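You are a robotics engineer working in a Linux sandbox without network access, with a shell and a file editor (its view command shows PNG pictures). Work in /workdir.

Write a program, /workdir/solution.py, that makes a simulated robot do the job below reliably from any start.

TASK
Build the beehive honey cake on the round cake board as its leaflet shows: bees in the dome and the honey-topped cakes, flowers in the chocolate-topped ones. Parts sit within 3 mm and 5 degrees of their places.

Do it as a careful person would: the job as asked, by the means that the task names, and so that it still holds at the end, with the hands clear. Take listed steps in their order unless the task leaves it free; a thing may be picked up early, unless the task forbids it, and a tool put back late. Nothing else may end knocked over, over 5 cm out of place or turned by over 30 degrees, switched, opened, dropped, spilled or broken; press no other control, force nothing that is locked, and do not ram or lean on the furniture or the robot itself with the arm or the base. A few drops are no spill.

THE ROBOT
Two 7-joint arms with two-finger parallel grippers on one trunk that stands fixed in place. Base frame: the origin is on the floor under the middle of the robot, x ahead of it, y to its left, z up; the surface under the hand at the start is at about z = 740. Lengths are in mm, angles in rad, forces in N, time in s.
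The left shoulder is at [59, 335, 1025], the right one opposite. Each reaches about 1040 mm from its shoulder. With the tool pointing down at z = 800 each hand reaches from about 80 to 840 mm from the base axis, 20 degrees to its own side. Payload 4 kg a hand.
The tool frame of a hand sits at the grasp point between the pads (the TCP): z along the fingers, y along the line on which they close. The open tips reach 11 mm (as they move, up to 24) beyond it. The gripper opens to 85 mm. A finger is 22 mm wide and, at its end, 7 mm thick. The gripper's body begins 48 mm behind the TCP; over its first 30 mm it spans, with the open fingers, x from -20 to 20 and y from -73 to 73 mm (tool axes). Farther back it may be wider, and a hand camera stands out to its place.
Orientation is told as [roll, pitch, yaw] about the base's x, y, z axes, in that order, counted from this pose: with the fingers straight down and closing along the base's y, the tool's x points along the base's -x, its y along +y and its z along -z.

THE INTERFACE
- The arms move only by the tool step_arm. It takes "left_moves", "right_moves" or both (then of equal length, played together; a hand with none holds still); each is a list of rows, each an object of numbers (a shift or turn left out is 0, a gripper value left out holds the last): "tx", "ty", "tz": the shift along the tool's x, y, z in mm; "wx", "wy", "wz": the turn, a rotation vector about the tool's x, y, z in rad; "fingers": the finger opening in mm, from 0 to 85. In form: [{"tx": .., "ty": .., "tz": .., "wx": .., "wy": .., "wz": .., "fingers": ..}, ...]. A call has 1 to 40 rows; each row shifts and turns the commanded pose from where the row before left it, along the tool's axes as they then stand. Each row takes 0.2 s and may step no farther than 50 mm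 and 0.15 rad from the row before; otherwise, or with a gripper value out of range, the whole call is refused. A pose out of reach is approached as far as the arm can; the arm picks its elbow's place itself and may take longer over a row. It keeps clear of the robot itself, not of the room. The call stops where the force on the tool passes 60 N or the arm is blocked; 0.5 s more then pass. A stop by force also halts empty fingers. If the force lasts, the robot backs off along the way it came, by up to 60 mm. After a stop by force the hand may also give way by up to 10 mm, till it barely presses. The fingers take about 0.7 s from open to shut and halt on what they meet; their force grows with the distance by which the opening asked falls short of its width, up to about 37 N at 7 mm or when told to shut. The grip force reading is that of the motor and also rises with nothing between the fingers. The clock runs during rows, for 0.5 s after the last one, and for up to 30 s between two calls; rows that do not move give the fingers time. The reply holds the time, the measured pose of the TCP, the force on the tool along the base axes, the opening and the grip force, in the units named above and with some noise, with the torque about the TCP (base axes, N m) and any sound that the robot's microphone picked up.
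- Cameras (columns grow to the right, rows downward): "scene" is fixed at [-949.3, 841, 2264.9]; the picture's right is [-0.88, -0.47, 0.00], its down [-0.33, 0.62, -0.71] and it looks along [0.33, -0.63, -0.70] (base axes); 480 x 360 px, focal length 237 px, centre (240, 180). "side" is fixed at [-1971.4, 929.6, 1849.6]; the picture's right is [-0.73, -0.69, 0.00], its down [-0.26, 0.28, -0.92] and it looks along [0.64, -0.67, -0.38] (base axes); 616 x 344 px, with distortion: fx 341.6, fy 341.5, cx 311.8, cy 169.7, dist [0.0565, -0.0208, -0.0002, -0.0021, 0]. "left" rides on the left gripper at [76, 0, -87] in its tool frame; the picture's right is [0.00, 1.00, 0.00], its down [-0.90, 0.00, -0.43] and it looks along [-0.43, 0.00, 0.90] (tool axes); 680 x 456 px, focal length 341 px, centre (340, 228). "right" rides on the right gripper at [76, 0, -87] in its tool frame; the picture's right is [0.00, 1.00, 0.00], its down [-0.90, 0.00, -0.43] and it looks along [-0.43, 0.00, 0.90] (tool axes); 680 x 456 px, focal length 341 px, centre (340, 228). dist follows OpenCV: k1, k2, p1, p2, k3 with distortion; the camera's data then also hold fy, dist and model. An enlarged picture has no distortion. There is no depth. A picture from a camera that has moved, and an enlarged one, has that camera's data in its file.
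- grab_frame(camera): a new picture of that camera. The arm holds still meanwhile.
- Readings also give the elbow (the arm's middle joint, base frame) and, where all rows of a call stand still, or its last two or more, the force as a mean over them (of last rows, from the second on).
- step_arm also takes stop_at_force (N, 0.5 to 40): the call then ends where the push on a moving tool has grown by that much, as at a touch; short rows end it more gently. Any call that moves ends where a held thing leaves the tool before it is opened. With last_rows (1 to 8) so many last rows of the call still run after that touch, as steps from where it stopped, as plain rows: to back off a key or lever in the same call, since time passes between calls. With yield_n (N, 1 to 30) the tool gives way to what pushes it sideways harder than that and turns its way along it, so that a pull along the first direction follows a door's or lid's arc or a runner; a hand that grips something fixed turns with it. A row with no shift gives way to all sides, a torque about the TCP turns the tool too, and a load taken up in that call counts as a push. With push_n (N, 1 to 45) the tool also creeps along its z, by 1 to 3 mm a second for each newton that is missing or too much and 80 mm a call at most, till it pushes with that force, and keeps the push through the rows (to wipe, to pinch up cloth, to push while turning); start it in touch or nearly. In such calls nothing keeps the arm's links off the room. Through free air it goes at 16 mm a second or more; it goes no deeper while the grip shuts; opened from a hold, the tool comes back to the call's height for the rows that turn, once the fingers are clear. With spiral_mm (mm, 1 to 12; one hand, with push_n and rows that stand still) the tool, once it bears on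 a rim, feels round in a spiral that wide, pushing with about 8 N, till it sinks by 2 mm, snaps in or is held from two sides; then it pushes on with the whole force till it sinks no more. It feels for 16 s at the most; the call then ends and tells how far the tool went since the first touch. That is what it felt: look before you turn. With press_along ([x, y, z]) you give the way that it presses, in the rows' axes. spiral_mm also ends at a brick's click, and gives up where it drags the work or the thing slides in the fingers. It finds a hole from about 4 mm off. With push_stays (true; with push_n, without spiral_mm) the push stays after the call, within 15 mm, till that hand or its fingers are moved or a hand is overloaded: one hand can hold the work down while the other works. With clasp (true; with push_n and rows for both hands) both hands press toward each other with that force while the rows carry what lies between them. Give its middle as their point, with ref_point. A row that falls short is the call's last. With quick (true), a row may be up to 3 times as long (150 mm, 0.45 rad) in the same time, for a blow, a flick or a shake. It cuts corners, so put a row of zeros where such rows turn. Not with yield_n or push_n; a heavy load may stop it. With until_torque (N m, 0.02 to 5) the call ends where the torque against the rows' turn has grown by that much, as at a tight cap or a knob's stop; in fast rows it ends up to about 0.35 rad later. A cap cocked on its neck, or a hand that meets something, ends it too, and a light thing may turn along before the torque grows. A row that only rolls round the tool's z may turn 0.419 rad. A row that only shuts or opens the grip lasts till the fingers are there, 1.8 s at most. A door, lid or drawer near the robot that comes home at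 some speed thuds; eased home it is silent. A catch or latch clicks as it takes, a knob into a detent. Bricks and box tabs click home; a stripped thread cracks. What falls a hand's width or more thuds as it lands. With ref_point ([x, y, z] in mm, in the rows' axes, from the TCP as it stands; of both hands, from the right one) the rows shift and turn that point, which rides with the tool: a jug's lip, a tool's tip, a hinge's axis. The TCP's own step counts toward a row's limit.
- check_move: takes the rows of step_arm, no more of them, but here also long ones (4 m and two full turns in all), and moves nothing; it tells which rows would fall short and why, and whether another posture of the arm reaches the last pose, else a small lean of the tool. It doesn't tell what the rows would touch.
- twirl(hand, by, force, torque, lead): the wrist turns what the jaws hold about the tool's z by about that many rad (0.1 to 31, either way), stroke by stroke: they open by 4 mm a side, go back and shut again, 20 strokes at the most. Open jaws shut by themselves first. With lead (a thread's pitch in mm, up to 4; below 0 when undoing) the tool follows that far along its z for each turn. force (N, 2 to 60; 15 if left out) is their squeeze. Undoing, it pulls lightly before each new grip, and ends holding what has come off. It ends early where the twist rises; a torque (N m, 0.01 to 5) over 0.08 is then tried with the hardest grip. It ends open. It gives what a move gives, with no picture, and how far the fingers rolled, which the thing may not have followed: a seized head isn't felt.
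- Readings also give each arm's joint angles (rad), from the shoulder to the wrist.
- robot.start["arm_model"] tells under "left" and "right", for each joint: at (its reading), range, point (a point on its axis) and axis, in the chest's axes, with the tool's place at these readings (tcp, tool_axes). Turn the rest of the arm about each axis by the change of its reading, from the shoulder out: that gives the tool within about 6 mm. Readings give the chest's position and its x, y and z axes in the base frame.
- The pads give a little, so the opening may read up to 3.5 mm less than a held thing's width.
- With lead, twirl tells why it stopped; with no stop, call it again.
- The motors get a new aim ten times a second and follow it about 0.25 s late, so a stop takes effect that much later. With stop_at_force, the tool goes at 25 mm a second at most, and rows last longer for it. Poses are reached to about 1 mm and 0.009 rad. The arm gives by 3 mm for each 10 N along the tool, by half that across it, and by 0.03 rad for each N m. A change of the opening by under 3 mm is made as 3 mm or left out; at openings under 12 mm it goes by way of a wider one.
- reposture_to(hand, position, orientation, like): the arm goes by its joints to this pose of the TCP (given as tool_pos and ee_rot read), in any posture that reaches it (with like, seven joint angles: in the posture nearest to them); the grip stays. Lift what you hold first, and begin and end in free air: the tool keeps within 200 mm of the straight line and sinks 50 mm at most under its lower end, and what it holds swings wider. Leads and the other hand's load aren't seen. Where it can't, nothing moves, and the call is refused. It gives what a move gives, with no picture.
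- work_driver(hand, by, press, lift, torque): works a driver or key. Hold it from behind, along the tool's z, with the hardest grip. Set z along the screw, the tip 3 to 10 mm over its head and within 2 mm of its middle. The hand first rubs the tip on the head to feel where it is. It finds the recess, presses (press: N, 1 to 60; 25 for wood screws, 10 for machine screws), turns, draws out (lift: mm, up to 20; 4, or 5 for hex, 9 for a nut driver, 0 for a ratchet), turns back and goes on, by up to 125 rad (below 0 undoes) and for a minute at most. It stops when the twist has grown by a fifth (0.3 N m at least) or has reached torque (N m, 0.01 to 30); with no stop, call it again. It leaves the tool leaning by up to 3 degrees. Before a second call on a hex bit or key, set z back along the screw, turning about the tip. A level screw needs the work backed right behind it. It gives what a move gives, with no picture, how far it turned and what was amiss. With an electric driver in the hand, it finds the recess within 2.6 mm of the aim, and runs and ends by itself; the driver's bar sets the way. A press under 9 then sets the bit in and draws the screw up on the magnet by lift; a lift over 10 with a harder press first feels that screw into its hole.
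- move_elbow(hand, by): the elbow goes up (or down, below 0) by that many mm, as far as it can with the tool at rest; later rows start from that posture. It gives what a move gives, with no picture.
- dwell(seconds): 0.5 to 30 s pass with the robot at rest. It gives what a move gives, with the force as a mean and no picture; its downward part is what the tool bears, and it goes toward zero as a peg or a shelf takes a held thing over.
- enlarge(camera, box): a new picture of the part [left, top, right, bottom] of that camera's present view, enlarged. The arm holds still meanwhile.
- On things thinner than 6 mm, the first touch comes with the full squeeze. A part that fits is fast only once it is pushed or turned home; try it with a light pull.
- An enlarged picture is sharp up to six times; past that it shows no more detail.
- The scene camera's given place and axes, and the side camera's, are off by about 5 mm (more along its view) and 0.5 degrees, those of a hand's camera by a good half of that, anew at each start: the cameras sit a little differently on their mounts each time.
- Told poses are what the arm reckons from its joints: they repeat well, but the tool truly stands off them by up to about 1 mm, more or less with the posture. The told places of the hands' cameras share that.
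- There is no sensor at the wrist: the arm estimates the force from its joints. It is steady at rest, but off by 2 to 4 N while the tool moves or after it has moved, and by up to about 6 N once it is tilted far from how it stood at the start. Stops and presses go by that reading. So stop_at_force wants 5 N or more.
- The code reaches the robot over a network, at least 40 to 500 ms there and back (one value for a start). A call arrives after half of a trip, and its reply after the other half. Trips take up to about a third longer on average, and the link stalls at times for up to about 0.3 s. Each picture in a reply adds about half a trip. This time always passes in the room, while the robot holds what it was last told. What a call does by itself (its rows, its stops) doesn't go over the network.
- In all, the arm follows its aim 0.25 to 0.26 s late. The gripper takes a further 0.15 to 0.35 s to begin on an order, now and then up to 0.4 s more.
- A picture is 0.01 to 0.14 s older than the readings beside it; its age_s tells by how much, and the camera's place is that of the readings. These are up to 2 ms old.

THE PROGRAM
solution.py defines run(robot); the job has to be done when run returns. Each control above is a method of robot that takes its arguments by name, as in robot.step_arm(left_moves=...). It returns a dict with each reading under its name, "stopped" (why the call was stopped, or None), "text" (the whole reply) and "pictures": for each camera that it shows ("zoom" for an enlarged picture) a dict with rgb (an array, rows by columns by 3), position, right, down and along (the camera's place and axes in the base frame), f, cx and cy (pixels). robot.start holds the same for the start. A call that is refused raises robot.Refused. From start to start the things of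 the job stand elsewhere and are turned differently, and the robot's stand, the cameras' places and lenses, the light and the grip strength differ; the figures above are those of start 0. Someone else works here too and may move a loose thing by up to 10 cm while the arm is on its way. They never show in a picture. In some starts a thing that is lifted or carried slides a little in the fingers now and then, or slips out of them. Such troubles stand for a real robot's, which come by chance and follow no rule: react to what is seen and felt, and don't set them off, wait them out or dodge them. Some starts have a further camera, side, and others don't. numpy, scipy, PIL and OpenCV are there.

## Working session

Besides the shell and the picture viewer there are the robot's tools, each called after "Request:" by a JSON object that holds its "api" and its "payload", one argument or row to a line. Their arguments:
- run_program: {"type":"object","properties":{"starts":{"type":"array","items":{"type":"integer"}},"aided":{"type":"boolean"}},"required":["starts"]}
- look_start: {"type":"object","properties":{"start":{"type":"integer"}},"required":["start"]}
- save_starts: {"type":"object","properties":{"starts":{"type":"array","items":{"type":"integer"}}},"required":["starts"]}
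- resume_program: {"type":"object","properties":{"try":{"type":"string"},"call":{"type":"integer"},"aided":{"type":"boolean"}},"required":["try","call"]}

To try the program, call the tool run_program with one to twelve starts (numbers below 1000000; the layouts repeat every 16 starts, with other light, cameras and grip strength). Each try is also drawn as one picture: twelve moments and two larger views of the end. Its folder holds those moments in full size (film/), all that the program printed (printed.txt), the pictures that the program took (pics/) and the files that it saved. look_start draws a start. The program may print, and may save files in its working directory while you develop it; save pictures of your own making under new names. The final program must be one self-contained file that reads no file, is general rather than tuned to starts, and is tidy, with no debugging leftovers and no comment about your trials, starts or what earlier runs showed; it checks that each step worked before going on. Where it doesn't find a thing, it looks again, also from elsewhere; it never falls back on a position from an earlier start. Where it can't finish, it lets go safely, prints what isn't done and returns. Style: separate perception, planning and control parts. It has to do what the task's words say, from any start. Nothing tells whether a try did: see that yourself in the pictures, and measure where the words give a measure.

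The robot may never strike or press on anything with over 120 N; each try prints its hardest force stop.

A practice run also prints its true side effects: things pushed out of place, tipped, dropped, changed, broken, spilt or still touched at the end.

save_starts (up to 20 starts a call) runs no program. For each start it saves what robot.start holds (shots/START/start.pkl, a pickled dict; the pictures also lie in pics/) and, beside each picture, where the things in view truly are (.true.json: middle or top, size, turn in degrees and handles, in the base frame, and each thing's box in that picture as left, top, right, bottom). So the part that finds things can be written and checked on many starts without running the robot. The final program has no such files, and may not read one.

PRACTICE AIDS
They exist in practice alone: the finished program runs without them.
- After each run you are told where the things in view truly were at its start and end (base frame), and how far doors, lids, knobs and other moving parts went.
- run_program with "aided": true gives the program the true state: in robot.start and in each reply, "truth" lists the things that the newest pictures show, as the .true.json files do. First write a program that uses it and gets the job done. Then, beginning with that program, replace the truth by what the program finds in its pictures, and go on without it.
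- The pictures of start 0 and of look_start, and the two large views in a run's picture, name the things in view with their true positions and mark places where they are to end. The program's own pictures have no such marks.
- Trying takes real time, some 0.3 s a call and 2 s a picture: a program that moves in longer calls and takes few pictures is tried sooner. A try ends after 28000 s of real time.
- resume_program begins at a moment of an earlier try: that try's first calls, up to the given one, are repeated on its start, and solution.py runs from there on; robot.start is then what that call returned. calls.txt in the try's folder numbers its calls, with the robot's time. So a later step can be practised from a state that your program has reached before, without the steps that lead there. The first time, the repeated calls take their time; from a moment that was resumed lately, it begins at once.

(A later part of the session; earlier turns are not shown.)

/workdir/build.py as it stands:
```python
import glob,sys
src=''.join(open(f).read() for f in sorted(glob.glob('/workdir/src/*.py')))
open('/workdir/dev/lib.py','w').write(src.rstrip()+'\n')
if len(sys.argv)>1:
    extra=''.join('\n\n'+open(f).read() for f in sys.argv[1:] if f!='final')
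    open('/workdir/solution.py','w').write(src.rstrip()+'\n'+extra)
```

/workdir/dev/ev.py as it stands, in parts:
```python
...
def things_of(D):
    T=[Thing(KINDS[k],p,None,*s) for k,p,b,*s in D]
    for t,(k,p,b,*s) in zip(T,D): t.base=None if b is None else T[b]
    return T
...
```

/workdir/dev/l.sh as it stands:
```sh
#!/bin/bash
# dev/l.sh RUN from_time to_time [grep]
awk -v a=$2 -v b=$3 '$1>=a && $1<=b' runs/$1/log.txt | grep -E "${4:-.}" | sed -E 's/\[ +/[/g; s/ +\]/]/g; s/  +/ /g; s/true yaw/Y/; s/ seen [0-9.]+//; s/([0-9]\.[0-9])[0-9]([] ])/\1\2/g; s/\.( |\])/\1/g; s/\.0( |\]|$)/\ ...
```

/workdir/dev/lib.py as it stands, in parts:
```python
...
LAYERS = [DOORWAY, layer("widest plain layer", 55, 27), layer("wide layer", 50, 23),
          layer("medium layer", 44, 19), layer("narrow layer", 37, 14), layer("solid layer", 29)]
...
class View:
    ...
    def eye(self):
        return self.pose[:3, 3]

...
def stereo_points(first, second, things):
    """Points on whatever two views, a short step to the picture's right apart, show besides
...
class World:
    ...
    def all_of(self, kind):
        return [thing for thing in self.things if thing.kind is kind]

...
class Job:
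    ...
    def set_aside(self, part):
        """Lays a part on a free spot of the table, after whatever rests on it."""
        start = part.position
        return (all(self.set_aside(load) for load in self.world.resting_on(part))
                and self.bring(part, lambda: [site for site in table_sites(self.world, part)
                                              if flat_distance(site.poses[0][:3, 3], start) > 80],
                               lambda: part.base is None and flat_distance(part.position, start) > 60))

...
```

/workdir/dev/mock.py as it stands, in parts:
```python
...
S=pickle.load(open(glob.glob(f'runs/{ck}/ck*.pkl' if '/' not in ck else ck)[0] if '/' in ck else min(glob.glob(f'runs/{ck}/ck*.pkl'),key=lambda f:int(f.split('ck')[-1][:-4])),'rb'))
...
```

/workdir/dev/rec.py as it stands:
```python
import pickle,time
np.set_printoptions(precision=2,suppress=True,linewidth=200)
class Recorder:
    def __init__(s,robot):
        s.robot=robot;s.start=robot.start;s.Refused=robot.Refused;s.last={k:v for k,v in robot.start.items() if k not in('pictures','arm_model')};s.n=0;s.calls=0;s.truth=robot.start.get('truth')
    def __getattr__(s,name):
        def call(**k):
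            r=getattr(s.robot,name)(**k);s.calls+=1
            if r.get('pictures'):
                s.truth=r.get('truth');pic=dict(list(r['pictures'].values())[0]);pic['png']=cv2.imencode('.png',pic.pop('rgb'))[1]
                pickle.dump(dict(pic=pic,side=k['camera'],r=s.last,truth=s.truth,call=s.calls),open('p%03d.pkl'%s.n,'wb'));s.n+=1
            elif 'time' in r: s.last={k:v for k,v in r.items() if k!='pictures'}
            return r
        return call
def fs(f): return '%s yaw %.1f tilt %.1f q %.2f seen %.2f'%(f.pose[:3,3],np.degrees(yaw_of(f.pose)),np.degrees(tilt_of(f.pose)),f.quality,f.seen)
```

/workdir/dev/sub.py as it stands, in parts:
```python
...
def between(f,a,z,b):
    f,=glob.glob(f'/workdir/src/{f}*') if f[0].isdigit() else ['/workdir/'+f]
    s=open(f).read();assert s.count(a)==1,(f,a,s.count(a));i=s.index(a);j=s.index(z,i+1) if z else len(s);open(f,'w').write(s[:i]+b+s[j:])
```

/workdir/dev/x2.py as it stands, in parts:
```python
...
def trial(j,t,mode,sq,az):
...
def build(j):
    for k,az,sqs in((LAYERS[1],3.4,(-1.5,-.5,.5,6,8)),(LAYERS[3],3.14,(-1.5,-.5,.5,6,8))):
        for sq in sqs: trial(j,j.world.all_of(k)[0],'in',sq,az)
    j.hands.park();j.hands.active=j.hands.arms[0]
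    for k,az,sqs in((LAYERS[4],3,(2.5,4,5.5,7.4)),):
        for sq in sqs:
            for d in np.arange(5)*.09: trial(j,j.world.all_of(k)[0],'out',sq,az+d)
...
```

```bash
cd /workdir; dev/l.sh 019_start0 0 9999 ' X ' | cut -d' ' -f4- | cut -c1-190; dev/l.sh 017_start10 900 2600 'MISHAP|FILL|LAID|PLAN' | sed 's/; the commanded.*//' | cut -c1-120 | head -24
```

```text
X widest in -1.5 33.6/0.1 33.6/0.1 33.6/0 up 33.6/0.1 [0 0 0 0 0] end [0 0 0 0 0] dent 0% q100
X widest in -0.5 35.2/0 35.2/0 35.2/0 up 35.2/0 [0 0 0 1 0] end [0 0 0 1 0] dent 0% q100
X widest in 0.5 35.5/0.1 35.5/0.1 35.5/0 up 35.5/0 [0 0 18 0 0] end [0 0 0 0 0] dent 0% q100
X widest in 6 41.3/0.1 41.3/0 41.3/0.1 up 41.3/0.1 [0 0 20 0 0] end [0 -1 0 0 0] dent 0% q100
X widest in 8 44.0/0.1 44.0/0 44.0/0 up 44.0/0.2 [0 0 20 0 0] end [0 0 0 0 0] dent 0% q100
X medium in -1.5 15.7/0 15.7/0.1 15.7/0 up 15.7/0 [0 0 0 0 0] end [0 0 0 0 0] dent 0% q100
X medium in -0.5 16.3/0.1 16.3/0 16.3/0 up 16.8/0.1 [-1 0 0 -1 0] end [0 0 0 0 0] dent 0% q100
X medium in 0.5 17.3/0 17.3/0.1 17.3/0 up 17.3/0.1 [0 0 20 -1 0] end [0 0 0 -1 0] dent 1% q100
X medium in 6 23.2/0.1 23.2/0.2 23.2/0.1 up 23.2/0.1 [0 0 20 0 0] end [0 -1 0 1 0] dent 0% q100
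X medium in 8 25.6/0.2 25.6/0.1 25.6/0.1 up 25.6/0 [0 0 19 -1 0] end [0 0 0 0 0] dent 0% q100
1056 c593 PLAN sugar bee [629 -71 747] 5s right cost 12.8 w22.8 lean 35 az -55 cam^ > hold lean 56 az 114 camv
1103 c611 MISHAP the sugar bee isn't where it was
1244 c630 FILL 15 sugar bee False
1244 c630 PLAN honey-topped cake [591 7 761] 0s right cost 0.6 w44 lean 0 az -61 cam- > goal lean 0 az -60 cam-
1289 c640 MISHAP stopped in row 6 (right hand): the held thing left the tool
1291 c642 PLAN honey-topped cake [588 15 811] 0s right cost 0.4 w44 HELD > goal lean 3 az 77 cam-
1305 c651 PLAN honey-topped cake [586 17 770] 0s right cost 4 w44 lean 15 az 124 cam^ > table lean 17 az 150 camv
1333 c668 PLAN honey-topped cake [378 -121 740] 0s left cost 0.3 w44 lean 0 az -38 cam- > goal lean 0 az -60 cam-
1364 c685 MISHAP stopped in row 1 (left hand): the held thing left the tool
1366 c686 MISHAP stopped in row 7 (left hand): the held thing left the tool
1366 c687 PLAN honey-topped cake [587 14 801] 0s left cost 0.3 w44 HELD > goal lean 28 az 61 cam^
1383 c698 PLAN honey-topped cake [587 15 767] 0s right cost 3.9 w44 lean 15 az 120 cam^ > table lean 15 az 152 camv
1418 c716 PLAN honey-topped cake [378 -120 740] 0s left cost 0.4 w44 lean 0 az -98 cam- > goal lean 0 az -60 cam-
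1448 c733 MISHAP stopped in row 6 (left hand): the held thing left the tool
1450 c735 PLAN honey-topped cake [590 14 815] 0s None
1461 c739 LAID DOWN
1465 c742 PLAN honey-topped cake [374 -108 740] 0s left cost 0.4 w44 lean 0 az -124 cam- > goal lean 0 az -60 cam-
1494 c760 PLAN honey-topped cake [586 16 767] 0s right cost 1.2 w44 lean 26 az 118 camv > goal lean 5 az 160 cam-
1527 c776 MISHAP stopped in row 6 (right hand): the held thing left the tool
1529 c778 PLAN honey-topped cake [584 8 808] 0s right cost 0.7 w44 HELD > goal lean 4 az -143 cam-
1546 c789 PLAN honey-topped cake [593 2 769] 0s left cost 1.3 w44 lean 26 az 60 cam^ > goal lean 18 az 51 cam^
1576 c806 PLAN honey-topped cake [586 17 768] 0s left cost 4.1 w44 lean 26 az 61 cam^ > table lean 18 az -123 cam-
1601 c819 LAID DOWN
1601 c819 MISHAP the honey-topped cake isn't where it was
```

```bash
cd /workdir && python3 - <<'E'
from dev.sub import *
between('dev/x2.py',"def build","Job.build",'''def build(j):
    for k,az,sqs in((LAYERS[4],-1.8,(2.5,4,5.5,7.4)),):
        t=j.world.all_of(k)[0];j.set_aside(t)
        for sq in sqs:
            for d in np.arange(6)*.09: trial(j,t,'out',sq,az+d)
''')
E
python3 build.py dev/rec.py dev/_state.py dev/log.py dev/x2.py
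```

```text
(no output)
```

Request:
{"api": "resume_program", "payload": {
  "try": "017_start0",
  "call": 102,
  "aided": true
}}

```text
start 0: the program ran to its end; ended at 718 s after 312 calls; force stops 0; side effects: none; picture: runs/020_start0/film.png
truly, at the start (base frame, mm): round cake board middle [653.0, 95.0, 753.0], turned -89.0 degrees; doorway cake layer middle [458.0, 364.0, 748.0], turned 85.0 degrees; widest plain cake layer middle [754.0, 300.0, 748.0], turned -91.0 degrees; wide cake layer middle [845.0, 448.0, 748.0], turned 9.0 degrees; medium cake layer middle [611.0, 476.0, 748.0], turned 119.0 degrees; solid cake layer middle [865.0, -184.0, 748.0], turned -74.0 degrees; glazed cake dome middle [718.0, -277.0, 751.0], turned -153.0 degrees; honey-topped comb cake middle [614.0, -96.0, 756.0], turned 132.0 degrees; chocolate-topped comb cake middle [762.0, -102.0, 756.0], turned 165.0 degrees; honey-topped comb cake middle [949.0, -159.0, 756.0], turned 13.0 degrees; chocolate-topped comb cake middle [405.0, -113.0, 756.0], turned 88.0 degrees; honey-topped comb cake middle [335.0, -245.0, 756.0], turned -17.0 degrees; chocolate-topped comb cake middle [623.0, -249.0, 756.0], turned -124.0 degrees; sugar bee middle [682.0, -129.0, 747.0], turned -154.0 degrees; sugar flower middle [617.0, -425.0, 756.0], turned -166.0 degrees; sugar bee middle [632.0, -383.0, 747.0], turned -91.0 degrees
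truly, at the end (base frame, mm): round cake board middle [653.0, 95.0, 753.0], turned -89.0 degrees; doorway cake layer middle [653.0, 96.0, 768.0], turned -90.0 degrees; widest plain cake layer middle [754.0, 300.0, 748.0], turned -91.0 degrees; wide cake layer middle [845.0, 448.0, 748.0], turned 9.0 degrees; medium cake layer middle [611.0, 476.0, 748.0], turned 119.0 degrees; narrow cake layer middle [463.0, 219.0, 748.0], turned -131.0 degrees; solid cake layer middle [865.0, -184.0, 748.0], turned -74.0 degrees; honey-topped comb cake middle [614.0, -96.0, 756.0], turned 132.0 degrees; chocolate-topped comb cake middle [762.0, -102.0, 756.0], turned 165.0 degrees; honey-topped comb cake middle [949.0, -159.0, 756.0], turned 13.0 degrees; chocolate-topped comb cake middle [405.0, -113.0, 756.0], turned 88.0 degrees; honey-topped comb cake middle [335.0, -245.0, 756.0], turned -17.0 degrees; chocolate-topped comb cake middle [623.0, -249.0, 756.0], turned -124.0 degrees; sugar bee middle [467.0, 102.0, 747.0], turned -102.0 degrees; roof cookie middle [590.0, 650.0, 751.0], turned -90.0 degrees; pick holder middle [545.0, -205.0, 752.0], turned -90.0 degrees
```

```bash
cd /workdir; dev/l.sh 020_start0 0 9999 ' X ' | cut -d' ' -f5- | cut -c1-190; dev/l.sh 017_start11 364 1100 'MISHAP|LAID|INSPECT|CHECK|END' | sed 's/; the commanded.*//' | cut -c1-190
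```

```text
narrow out 2.5 72.0/1.3 72.0/1.4 72.0/0.9 up 72.0/0.9 [0 1 20 0 0] end [0 1 0 0 0] dent 0% q100
narrow out 2.5 72.0/1.2 72.0/1.5 72.3/1.4 up 72.0/1 [-1 0 18 0 0] end [-1 -1 0 -1 0] dent 0% q100
narrow out 2.5 72.0/1.6 72.3/1.6 72.3/1.3 up 72.0/1.5 [0 0 19 1 0] end [1 0 0 1 0] dent 0% q100
narrow out 2.5 70.7/11 72.3/1.3 72.3/1 MISHAP stopped in row 1 (right hand): the held thing left the tool; end [0 0 0 0 0] dent 0% q100
narrow out 2.5 70.7/1.7 70.7/1.5 70.7/0.7 up 70.7/1.2 [0 0 19 0 0] end [0 0 0 0 0] dent 0% q100
narrow out 2.5 72.0/1.2 72.0/1.6 72.0/1.6 up 72.0/1.5 [0 0 19 -1 0] end [0 0 0 -1 0] dent 0% q100
narrow out 4 70.1/1.6 70.1/1.4 70.1/1.2 up 69.6/0.9 [0 1 20 0 0] end [0 1 0 0 0] dent 0% q100
narrow out 4 69.6/1.8 70.1/2 70.1/2.3 up 70.1/2.3 [1 -1 19 0 0] end [1 -1 0 0 0] dent 0% q100
narrow out 4 70.4/2.2 70.4/1.6 70.4/1.4 up 70.4/0.7 [0 1 20 1 0] end [0 1 0 1 0] dent 0% q100
narrow out 4 69.6/2.3 69.6/2 69.6/1.9 up 69.1/1.7 [0 -1 21 0 0] end [0 0 0 0 0] dent 0% q100
narrow out 4 70.4/2 70.1/1.6 70.1/1.7 up 70.1/1.4 [-1 -1 20 0 0] end [0 0 0 0 0] dent 0% q100
narrow out 4 70.4/1.7 70.4/1.3 70.4/1.5 up 70.4/1.1 [0 0 19 0 0] end [0 0 0 0 0] dent 0% q100
narrow out 5.5 MISHAP stopped in row 3 (right hand): the held thing left the tool; end [0 0 0 -2 0] dent 0% q100
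narrow out 5.5 69.1/1.9 69.1/1.5 69.1/1.4 up 68.8/1.2 [0 0 19 1 0] end [0 0 0 1 0] dent 0% q100
narrow out 5.5 MISHAP stopped in row 3 (right hand): the held thing left the tool; end [0 0 0 1 0] dent 0% q100
narrow out 5.5 67.5/2.9 67.5/2.6 67.5/3.4 up 67.5/2.1 [0 0 19 0 0] end [1 0 0 0 0] dent 0% q100
narrow out 5.5 68.5/3.2 68.5/2.6 68.5/2.9 up 68.5/2.5 [0 1 20 0 0] end [0 0 0 -1 0] dent 0% q100
narrow out 5.5 68.5/2.3 68.5/2.6 68.5/2.1 up 68.5/1.2 [0 0 19 0 0] end [0 0 0 0 0] dent 0% q100
narrow out 7.4 MISHAP stopped in row 3 (right hand): the held thing left the tool; end [0 0 0 -1 0] dent 0% q100
narrow out 7.4 MISHAP stopped in row 3 (right hand): the held thing left the tool; end [0 0 0 1 0] dent 0% q100
narrow out 7.4 MISHAP stopped in row 3 (right hand): the held thing left the tool; end [1 -1 0 2 0] dent 0% q100
narrow out 7.4 67.2/3.4 67.2/3.5 67.2/2.8 up 67.2/2.7 [0 0 20 0 0] end [0 1 0 0 0] dent 0% q100
narrow out 7.4 67.2/3.9 67.2/3 67.2/3.3 up 66.9/3.3 [0 -1 20 0 0] end [0 -1 0 0 0] dent 0% q100
narrow out 7.4 66.4/4.1 66.4/3.9 66.4/3.7 up 65.9/3.2 [0 0 19 -1 0] end [0 0 0 -1 0] dent 0% q100
 364 c220 MISHAP the dome isn't where it was
 396 c241 CHECK dome 0.5/0 True
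 446 c258 CHECK honey-topped cake 0.1/0.1 True
 483 c277 CHECK honey-topped cake 0.9/0.5 True
 518 c294 CHECK honey-topped cake 0.5/0.1 True
 591 c331 CHECK chocolate-topped cake 0.5/1.1 True
 618 c347 CHECK chocolate-topped cake 0.3/0.1 True
 644 c362 CHECK chocolate-topped cake 0.4/0.2 True
 690 c382 CHECK sugar bee 124.3/74.1 False
 727 c401 CHECK sugar bee 0.8/0.7 True
 762 c417 CHECK sugar bee 156.2/76.3 False
 800 c436 CHECK sugar bee 0.4/1 True
 809 c438 MISHAP it lies otherwise than it seemed
 846 c454 CHECK sugar bee 155.9/104.2 False
 874 c470 CHECK sugar bee 0.3/0.7 True
 911 c486 CHECK sugar bee 0.4/179.8 False
 950 c503 CHECK sugar bee 0.3/0.3 True
 984 c521 CHECK sugar flower 0.4/0.5 True
1024 c541 CHECK sugar flower 0.9/0.6 True
1062 c563 CHECK sugar flower 0.6/0.2 True
1093 c585 INSPECT 1.0/0.7 1.0/0 0.9/0 0.9/0 0.7/0 0.7/0 0.3/0 1.4/0.4 1.2/0.1 0.4/0.3 0.4/1.3 0.3/0.1 0.3/0 0.3/1 0.2/0.9 0.4/0.7 0.3/0.5 0.2/0.6 0.7/0.6 0.7/0.2
1099 c586 END cpu 75
```

```bash
cd /workdir
cat > /tmp/t.py <<'E'
from dev.ev import *
R=Run('016_start6');S=pickle.load(open('runs/016_start6/ck78.pkl','rb'));T=things_of(S['things'])
V=[R[i] for i in range(10,42)];print({u['name']:(u['centre'],u['size'],u['yaw'],u['tilt']) for v in V for u in v.truth if 'leaf' in u['name']})
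P=[stereo_points(V[i],V[i+1],T) for i in range(0,32,2)]
for i,p in enumerate(P):
    m=(abs(p[:,0]-900)<60)&(abs(p[:,1]+90)<35)&(p[:,2]>760)
    if m.sum()>20: print(i,V[2*i].eye.round(),m.sum(),np.percentile(p[m,1],[0,2,10,50]).round(1))
print(sum(map(len,P)))
E
python3 - < /tmp/t.py
```

```text
{}
2 [ 639.  -79. 1272.] 657 [-67.2 -65.7 -64.2 -61.1]
3 [ 640. -399. 1272.] 1046 [-79.5 -77.5 -73.5 -67.3]
6 [ 757.  -79. 1151.] 576 [-64.6 -63.4 -62.2 -60. ]
7 [ 758. -399. 1150.] 328 [-78.7 -77.8 -75.9 -73. ]
10 [ 643.  167. 1266.] 261 [-61.6 -58.9 -58.1 -56.4]
14 [ 761.  168. 1144.] 490 [-66.9 -65.3 -64.3 -62.4]
116986
```

```bash
cd /workdir; wc -l src/*.py; cat src/00_geometry.py src/10_kit.py src/15_hand.py
```

```text
  110 src/00_geometry.py
  295 src/10_kit.py
   62 src/15_hand.py
  264 src/20_vision.py
  175 src/25_detect.py
  107 src/27_track.py
   66 src/30_arm_model.py
  144 src/32_world.py
  204 src/34_steps.py
  139 src/40_control.py
  154 src/44_hands.py
  247 src/50_job.py
 1967 total
"""Builds the beehive honey cake on its board, in the order of the leaflet.

The file has six parts: geometry, the kit, perception, planning, control and the job.
Lengths are in mm, angles in rad, forces in N; poses are 4 x 4 matrices in the base frame.
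"""
import copy
import itertools
from collections import Counter, namedtuple
from contextlib import suppress
from dataclasses import dataclass, replace

import cv2
import numpy as np
from scipy.linalg import block_diag
from scipy.spatial import ConvexHull, cKDTree
from scipy.spatial.transform import Rotation

# ======================================================================================
# Geometry
# ======================================================================================

X, Y, Z = np.eye(3)
TAU = 2 * np.pi
DEGREE = TAU / 360
norm = np.linalg.norm
inv = np.linalg.inv


def unit(vectors):
    vectors = np.asarray(vectors, float)
    return vectors / np.maximum(norm(vectors, axis=-1, keepdims=True), 1e-12)


def spin(vector):
    """Rotation matrix of a rotation vector."""
    return cv2.Rodrigues(np.asarray(vector, float))[0]


def spin_vector(rotation):
    return Rotation.from_matrix(rotation[:3, :3]).as_rotvec()


def frame(position=(0, 0, 0), rotation=np.eye(3)):
    pose = np.eye(4)
    pose[:3, :3], pose[:3, 3] = rotation, position
    return pose


def level(position, yaw=0.0):
    return frame(position, spin(yaw * Z))


def shifted(pose, shift):
    return frame(pose[:3, 3] + shift, pose[:3, :3])


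def apply(pose, points):
    return np.asarray(points, float) @ pose[:3, :3].T + pose[:3, 3]


def wrap(angle, period=TAU):
    return (angle + period / 2) % period - period / 2


def heading(angles):
    """Level unit vectors at these angles from the x axis."""
    angles = np.asarray(angles, float)
    return np.stack([np.cos(angles), np.sin(angles), np.zeros_like(angles)], -1)


def around(count):
    return np.arange(count) * TAU / count


def swing(source, target):
    """Rotation vector of the shortest turn from one direction to another."""
    axis = np.cross(source, target)
    return unit(axis) * np.arctan2(norm(axis), source @ target)


def tilt_of(pose):
    return np.arccos(np.clip(pose[2, 2], -1, 1))


def yaw_of(pose):
    """The part of a pose's rotation that is a turn about z."""
    return np.arctan2(pose[1, 0] - pose[0, 1], pose[0, 0] + pose[1, 1])


def flat_distance(a, b):
    return norm(np.asarray(a)[..., :2] - np.asarray(b)[..., :2], axis=-1)


def corners(xs, ys, zs):
    return np.array(list(itertools.product(xs, ys, zs)), float)


def glide(start, end, stride, turns=0, via=None):
    """Poses from start to end in steps no longer than the stride, optionally by way of a point.
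    The z axis swings the short way; the twist about it gets that many extra turns."""
    lean = swing(start[:3, 2], end[:3, 2])
    twist = yaw_of((spin(lean) @ start[:3, :3]).T @ end[:3, :3]) + turns * TAU
    points = np.array([start[:3, 3], start[:3, 3] if via is None else via, end[:3, 3]])
    run = np.r_[0, np.cumsum(norm(np.diff(points, axis=0), axis=1) + 1e-6)]
    count = int(max(run[-1] / stride, np.hypot(norm(lean), twist) / 0.14)) + 1
    return [frame([np.interp(share * run[-1], run, values) for values in points.T],
                  spin(share * lean) @ start[:3, :3] @ spin(share * twist * Z))
            for share in np.arange(1, count + 1) / count]


# ======================================================================================
# The kit: shapes of the parts, the board, the rack and the hand
# ======================================================================================

TABLE = 740.0
BOARD_HEIGHT, POCKET_CIRCLE, POCKET_DEPTH = 26, 91, 6
RACK_HEIGHT, RACK_HOLES = 24, np.outer(np.arange(-3, 4), 45 * X)

# Tones of a picture in which outlines are sought; ANY stands for a step of any colour.
BRIGHT, ORANGE, PURPLE, WARM, ANY = range(5)

Outline = namedtuple("Outline", "points tangents falling tones")


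class Piece:
    """A convex, one-coloured piece of a shape. Its tone is above (sign 1) or below
    (sign -1) that of what surrounds it. A flat piece faces up. Pieces that blend show no
    outline against one another."""

    def __init__(self, vertices, tone=None, sign=1, samples=40, blends=False):
        self.vertices, self.tone, self.sign, self.samples = vertices, tone, sign, samples
        self.centre, self.blends = vertices.mean(0), blends
        self.flat = np.ptp(vertices[:, 2]) < 1e-6
        if not self.flat:
            self.faces = np.unique(ConvexHull(vertices).equations.round(4), axis=0)

    def outline(self, eye):
        along = unit(self.centre - eye)
        across = unit(np.cross(along, np.eye(3)[np.argmin(abs(along))]))
        rays = self.vertices - eye
        image = rays @ np.c_[across, np.cross(along, across)] / (rays @ along)[:, None]
        hull = cv2.convexHull(np.float32(1000 * image), returnPoints=False).ravel()
        loop = np.r_[hull, hull[0]]
        run = np.r_[0, np.cumsum(norm(np.diff(image[loop], axis=0), axis=1))]
        at = np.interp((np.arange(self.samples) + 0.5) / self.samples * run[-1],
                       run, np.arange(len(loop)))
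        first, second = (self.vertices[loop[at.astype(int) + i]] for i in (0, 1))
        points = first + (at % 1)[:, None] * (second - first)
        return Outline(points, unit(second - first), self.sign * unit(points - self.centre),
                       np.full(self.samples, self.tone))

    def hides(self, points, eye):
        """Which of the points have this piece between them and the eye."""
        start = points @ self.faces[:, :3].T + self.faces[:, 3] + 0.15
        slope = self.faces[:, :3] @ eye + self.faces[:, 3] + 0.15 - start
        crossing = -start / np.where(slope == 0, 1e-9, slope)
        enter = np.where(slope < 0, crossing, 0).max(1)
        leave = np.where(slope >= 0, crossing, 1).min(1)
        return np.maximum(enter, 0) < np.minimum(leave, 1)


class Shape:
    WAYS = unit(np.vstack([Z, -Z, *(heading(around(24)) + rise * Z
                                    for rise in (-1.7, -0.6, 0, 0.6, 1.7))]))

    def __init__(self, *pieces):
        self.pieces = pieces
        self.cloud = cloud = np.vstack([piece.vertices for piece in pieces])
        self.reach = norm(cloud, axis=1).max()
        self.extents = (self.WAYS @ cloud.T).max(1)
        self.hull = Piece(cloud[np.unique(np.argmax(self.WAYS @ cloud.T, axis=1))])
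        self.pinch, self.squash = np.eye(4), 0.0

    def pinched(self, tool, squash):
        """The shape as a hand at that pose in its frame narrows it, by about that share."""
        shape = copy.copy(self)
        shape.pinch, shape.squash = tool, squash
        return shape

    def pressed(self, pose, squash):
        """The pose with the narrowing worked into it."""
        return pose @ self.pinch @ np.diag([1, 1 - squash, 1, 1]) @ inv(self.pinch)

    def distance(self, pose, points):
        """How far points lie outside the shape's hull."""
        return (apply(inv(pose), points) @ self.WAYS.T - self.extents).max(-1)

    def outline(self, pose, eye):
        """The outlines seen from the eye, in the base frame."""
        eye = apply(inv(pose), eye)
        drawn = [piece for piece in self.pieces if piece.tone is not None]
        points, tangents, falling, tones = map(
            np.concatenate, zip(*(piece.outline(eye) for piece in drawn)))
        counts = [piece.samples for piece in drawn]
        owners = np.repeat([-1 if piece.flat else self.pieces.index(piece) for piece in drawn],
                           counts)
        seen = np.repeat([not piece.flat or unit(eye - piece.centre)[2] > 0.3
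                          for piece in drawn], counts)
        beyond = points + np.repeat([[piece.blends] for piece in drawn], counts, 0) * (points - eye)
        for index, piece in enumerate(self.pieces):
            others = seen & (owners >= 0) & (owners != index)
            if not piece.flat and others.any():
                seen[others] = ~piece.hides((beyond if piece.blends else points)[others], eye)
        turn = pose[:3, :3].T
        return Outline(apply(pose, points[seen]), tangents[seen] @ turn, falling[seen] @ turn,
                       tones[seen])


def lathe(*profile, sides=72):
    """Vertices of a solid of revolution from its (radius, z) profile."""
    return np.vstack([radius * heading(around(sides)) + z * Z for radius, z in profile])


def hexagon(*profile):
    """Vertices of a six-sided solid with flats facing x, from its (apothem, z) profile."""
    return np.vstack([apothem / np.cos(TAU / 12) * heading(around(6) + TAU / 12) + z * Z
                      for apothem, z in profile])


def ellipsoid(radius, half_length, start=-1.0, end=1.0):
    """Vertices of the slice of an ellipsoid round z between two shares of its half length."""
    low, high = np.arcsin([start, end])
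    latitudes = np.linspace(low, high, 2 + int((high - low) / 0.35))
    return lathe(*zip(radius * np.cos(latitudes), half_length * np.sin(latitudes)), sides=18)


def rests(height, yaws=(0.0,), lie=np.eye(3)):
    """Poses in which a thing rests on a surface, with its origin at that height."""
    return [frame(height * Z, spin(yaw * Z) @ lie) for yaw in yaws]


@dataclass(eq=False)
class Kind:
    """A sort of thing. Cakes have their origin under their middle, toppers in their head,
    the board and the rack in the middle of their top."""
    name: str
    shape: Shape
    radius: float
    height: float            # of the top over the origin
    cue: Piece               # its rough outline from above, as it rests on a surface
    rests: list
    count: int = 1
    folds: int = 0           # its symmetry about z; 0 if it is round
    bore: float = 0.0        # radius of a ring's hole
    tip: float = 0.0         # depth of a topper's point under the origin
    seat: float = 0.0        # height of a topper's origin over the mouth of its hole
    waist: float = 0.0       # height at which a cake is gripped
    bite: float = 5.5        # how far the pads reach below the point that they grip

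    @property
    def middle(self):
        return (0 if self.tip else self.height / 2) * Z

    @property
    def shows_yaw(self):
        """Whether its outline tells how it is turned."""
        return bool(self.folds and not self.bore)

    @property
    def yaws(self):
        """The turns about z that leave it looking the same."""
        return around(self.folds or 24)


def layer(name, radius, bore=0.0, folds=0, waist=8.0):
    pieces = [Piece(lathe((radius - 1.05, 14.35), (radius - 2.4, 16)), BRIGHT, samples=60),
              Piece(lathe((radius - 1, 0), (radius, 2), (radius, 12.5), sides=24))]
    if bore:
        pieces.append(Piece(lathe((bore - 0.12, 15.8)), BRIGHT, -1, 60))
    return Kind(name, Shape(*pieces), radius, 16, Piece(lathe((radius - 1, 15)), BRIGHT, 1, 120),
                rests(0), folds=folds, bore=bore, waist=waist)


def dome():
    arc = np.linspace(0, 1.32, 9)
    skin = lathe((19.3, 0), (20, 2), *zip(20 * np.cos(arc), 8 + 14.15 * np.sin(arc)), sides=48)
    shape = Shape(Piece(skin, ANY, samples=60), Piece(lathe((4.15, 21.7)), BRIGHT, -1, 16),
                  Piece(lathe((2.73, 20.1)), BRIGHT, -1, 16))
    return Kind("dome", shape, 20, 22, Piece(lathe((20.5, 10)), ORANGE, 1, 60), rests(0),
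                waist=5.5, bite=3.5)


def comb(name, tone):
    shape = Shape(Piece(hexagon((21.66, 29), (21.66, 30.65), (20.35, 32)), tone, samples=72),
                  Piece(hexagon((21.6, 0), (21.6, 28))),
                  Piece(hexagon((3.95, 31.8)), BRIGHT, -1, 18))
    return Kind(name, shape, 22, 32, Piece(lathe((23, 30)), tone, 1, 60),
                rests(0, around(36)[:6]), count=3, folds=6, waist=19, bite=10)


def stick(top, tip):
    return Piece(lathe((2, top), (2, 1.5 - tip), (0.8, -tip), sides=16), ANY, samples=44)


def bee():
    lengthwise = spin(TAU / 4 * Y).T
    borders = np.array([-11.45, -9.3, -7.6, -2.93, -0.4, 2.26, 4.7, 8.83, 11.45]) / 11.45
    pieces = [Piece(ellipsoid(6.92, 11.45, start, end) @ lengthwise,
                    *((BRIGHT, -1) if i % 2 else (ORANGE, 1)), samples=14)
              for i, (start, end) in enumerate(zip(borders, borders[1:]))]
    wing = apply(frame((-1.75, 3.65, 8.1), spin(-0.254 * Z) @ spin(0.27 * Y) @ spin(0.574 * X)),
                 ellipsoid(1, 1) * (6.12, 3.33, 0.7))
    pieces += [Piece(wing * (1, side, 1), ANY, samples=36) for side in (1, -1)]
    lying = [pose for side in (1, -1) for pose in rests(7, around(16), spin(side * TAU / 4 * X))]
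    return Kind("sugar bee", Shape(*pieces, stick(-6, 23.8)), 11.5, 10.5,
                Piece(lathe((8.5, 8)), ORANGE), lying + rests(24, around(12)),
                count=4, folds=1, tip=24, seat=6)


def flower():
    petal = apply(frame(6.82 * X, spin(-0.2 * Y)), ellipsoid(1, 1) * (5.12, 4.54, 2.44))
    pieces = [Piece(petal @ spin(yaw * Z), ANY, samples=26, blends=True) for yaw in around(5)]
    pieces += [Piece(ellipsoid(3.52, 2.35) + 1.93 * Z, ORANGE, samples=20),
               Piece(lathe((7.7, -1.5), (7.7, -8.66), (5, -10.5), sides=24), ANY, samples=36)]
    lying = [pose for roll in (0, TAU / 10)
             for pose in rests(10, around(16), spin(72 * DEGREE * Y) @ spin(roll * Z))]
    return Kind("sugar flower", Shape(*pieces, stick(-10, 27.7)), 11.2, 4,
                Piece(lathe((10, 27.5)), PURPLE), rests(27.7, around(20)[:4]) + lying,
                count=3, folds=5, tip=27.7, seat=10, bite=6.5)


def board():
    rim = lathe((125.1, -BOARD_HEIGHT), (126.1, -24), (126.1, -1), (125.1, 0), sides=120)
    shape = Shape(Piece(rim, WARM, samples=90), Piece(lathe((60.2, -0.6)), BRIGHT, -1, 72),
                  *(Piece(hexagon((23.3, -1.2)) + POCKET_CIRCLE * way, BRIGHT, -1, 36)
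                    for way in heading(around(6))))
    return Kind("board", shape, 126, 0, Piece(lathe((128, 20)), WARM, 1, 160),
                rests(BOARD_HEIGHT, np.arange(-120, -60, 3) * DEGREE), folds=6)


def rack():
    sides = (-155, 155), (-19, 19)
    shape = Shape(Piece(corners(*sides, (0,)), ORANGE, samples=90),
                  Piece(corners(*sides, (-RACK_HEIGHT, 0))),
                  *(Piece(lathe((2.4, 0), sides=16) + hole, BRIGHT, -1, 12) for hole in RACK_HOLES))
    return Kind("rack", shape, 155, 0, Piece(corners(*sides, (RACK_HEIGHT,)), ORANGE, 1, 160),
                rests(RACK_HEIGHT, np.arange(-4, 5) * DEGREE), folds=2)


DOORWAY = layer("doorway layer", 58, 30, folds=1, waist=12.6)
LAYERS = [DOORWAY, layer("widest plain layer", 55, 27), layer("wide layer", 50, 23),
          layer("medium layer", 44, 19), layer("narrow layer", 37, 14), layer("solid layer", 29)]
HONEY, CHOCOLATE = comb("honey-topped cake", ORANGE), comb("chocolate-topped cake", PURPLE)
DOME, BEE, FLOWER, BOARD, RACK = dome(), bee(), flower(), board(), rack()
KINDS = [BOARD, RACK, *LAYERS, HONEY, CHOCOLATE, DOME, BEE, FLOWER]


@dataclass(eq=False)
class Thing:
    kind: Kind
    pose: np.ndarray
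    base: "Thing" = None     # what it was put on or into; None on the table
    studied: bool = False    # whether its doorway was seen since it last moved
    lost: bool = False       # whether it has to be searched for
    pinch: np.ndarray = None  # the pose, in its frame, of the hand that last held it

    @property
    def position(self):
        return self.pose[:3, 3]

    @property
    def hull(self):
        return apply(self.pose, self.kind.shape.hull.vertices)

    @property
    def top(self):
        return apply(self.pose, self.kind.height * Z)

    @property
    def floor(self):
        """The height of what it rests on."""
        return TABLE if self.base is None else self.base.top[2]

    @property
    def in_hole(self):
        """Whether it is a topper that sits in the hole of a cake."""
        return bool(self.kind.tip and self.base and tilt_of(self.pose) < 0.2
                    and norm(self.position - self.base.top - self.kind.seat * Z) < 4)


@dataclass(eq=False)
class Place:
    """Where the leaflet wants a part, in the board's frame, and the part chosen for it."""
    kind: Kind
    point: np.ndarray
    below: "Place" = None
    part: Thing = None


def leaflet():
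    """All places in the leaflet's order: the hive from the bottom up, the honey-topped cakes,
    the chocolate-topped ones, the bees and the flowers. All parts are turned like the board."""
    def atop(place, kind):
        return Place(kind, place.point + (place.kind.height + kind.seat) * Z, place)

    hive = [Place(DOORWAY, -POCKET_DEPTH * Z)]
    for kind in (*LAYERS[1:], DOME):
        hive.append(atop(hive[-1], kind))
    honeys, chocolates = ([Place(kind, POCKET_CIRCLE * heading(angle * DEGREE) - POCKET_DEPTH * Z)
                           for angle in angles]
                          for kind, angles in ((HONEY, (120, 0, 240)), (CHOCOLATE, (60, 180, 300))))
    return [*hive, *honeys, *chocolates, *(atop(cake, BEE) for cake in (hive[-1], *honeys)),
            *(atop(cake, FLOWER) for cake in chocolates)]


FULL_GAP = 85.0
POINTING_DOWN = np.diag([-1.0, 1.0, -1.0])


def fingertip(gap):
    """How far the fingertips reach beyond the TCP at an opening."""
    return np.interp(gap, (0, 15, 30, 45, 60, 72, 85), (24.3, 24.2, 23.4, 21.7, 18.9, 15.7, 11))


def pad_shape(gap):
    """Both pads in the tool frame, as they look, with their rounded ends."""
    end = fingertip(gap) + 0.7
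    profile = [(6 + 5 * np.cos(angle), end - 5 + 5 * np.sin(angle))
               for angle in np.linspace(0, TAU / 4, 6)] + [(11, end - 37)]
    pad = np.vstack([corners((-x, x), gap / 2 + np.array([0.15, 6.75]), (z,)) for x, z in profile])
    return Shape(*(Piece(pad * (1, side, 1), ANY, samples=80) for side in (1, -1)))


def finger_hulls(gap):
    """Convex point sets, in the tool frame, that cover the gripper in its own camera's view."""
    tip, half = fingertip(gap), gap / 2
    finger = [corners((-11, 11), (half, half + 7), (tip - 38, tip + 1)),
              corners((-10, 10), (half + 6, half + 15), (tip - 38, tip - 5)),
              np.vstack([corners((-20, 20), (half - 2, half + 18), (tip - 54, tip - 36)),
                         corners((-20, 20), (4, 22), (-82, -70))]),
              np.vstack([corners((-15, 15), (half + 10, half + 33), (tip - 60, tip - 42)),
                         corners((-15, 15), (45, 75), (-85, -80))])]
    palm = corners((-20, 20), (-42, 42), (-75, -50))
    return [palm] + [points * (1, side, 1) for points in finger for side in (1, -1)]


def both_sides(balls):
    return np.vstack([balls, np.array(balls) * (1, -1, 1, 1)])


def pad_balls(gap):
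    """Balls (x, y, z, radius) in the tool frame that cover the ends of the fingers."""
    tip, half = fingertip(gap), gap / 2
    return both_sides([(x, half + 3.5, tip - 3.5, 3.5) for x in (-7.5, -2.5, 2.5, 7.5)]
                      + [(x, half + 6.5, tip - up, 7) for x in (-4, 4) for up in (12, 22, 32)])


def body_balls(gap):
    """Balls that cover the rest of the hand, its camera and the wrist."""
    tip, half = fingertip(gap), gap / 2
    links = [(x, half + out, tip - up, 14) for x in (-6, 6) for out, up in ((8, 50), (19, 56))]
    palm = [(0, 34 + half / 2, -56, 19), (0, 55, -80, 20), (0, 20, -70, 24), (57, 24, -152, 30)]
    return np.vstack([both_sides(links + palm),
                      [(83, 0, -98, 24), (52, 0, -108, 24), (-38, 0, -99, 23), (0, 0, -100, 36),
                       (0, 0, -135, 42), (0, 0, -180, 48), (0, 0, -240, 52), (0, 0, -310, 60)]])


def hand_balls(gap):
    return np.vstack([pad_balls(gap), body_balls(gap)])


def pad_bottom(tools, gaps):
    """The height of the pads' lowest corner at these tool poses."""
    x, y, z, height = np.moveaxis(tools[..., 2, :], -1, 0)
    return height + fingertip(gaps) * z - 11 * abs(x) - (gaps / 2 + 11) * abs(y)
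```

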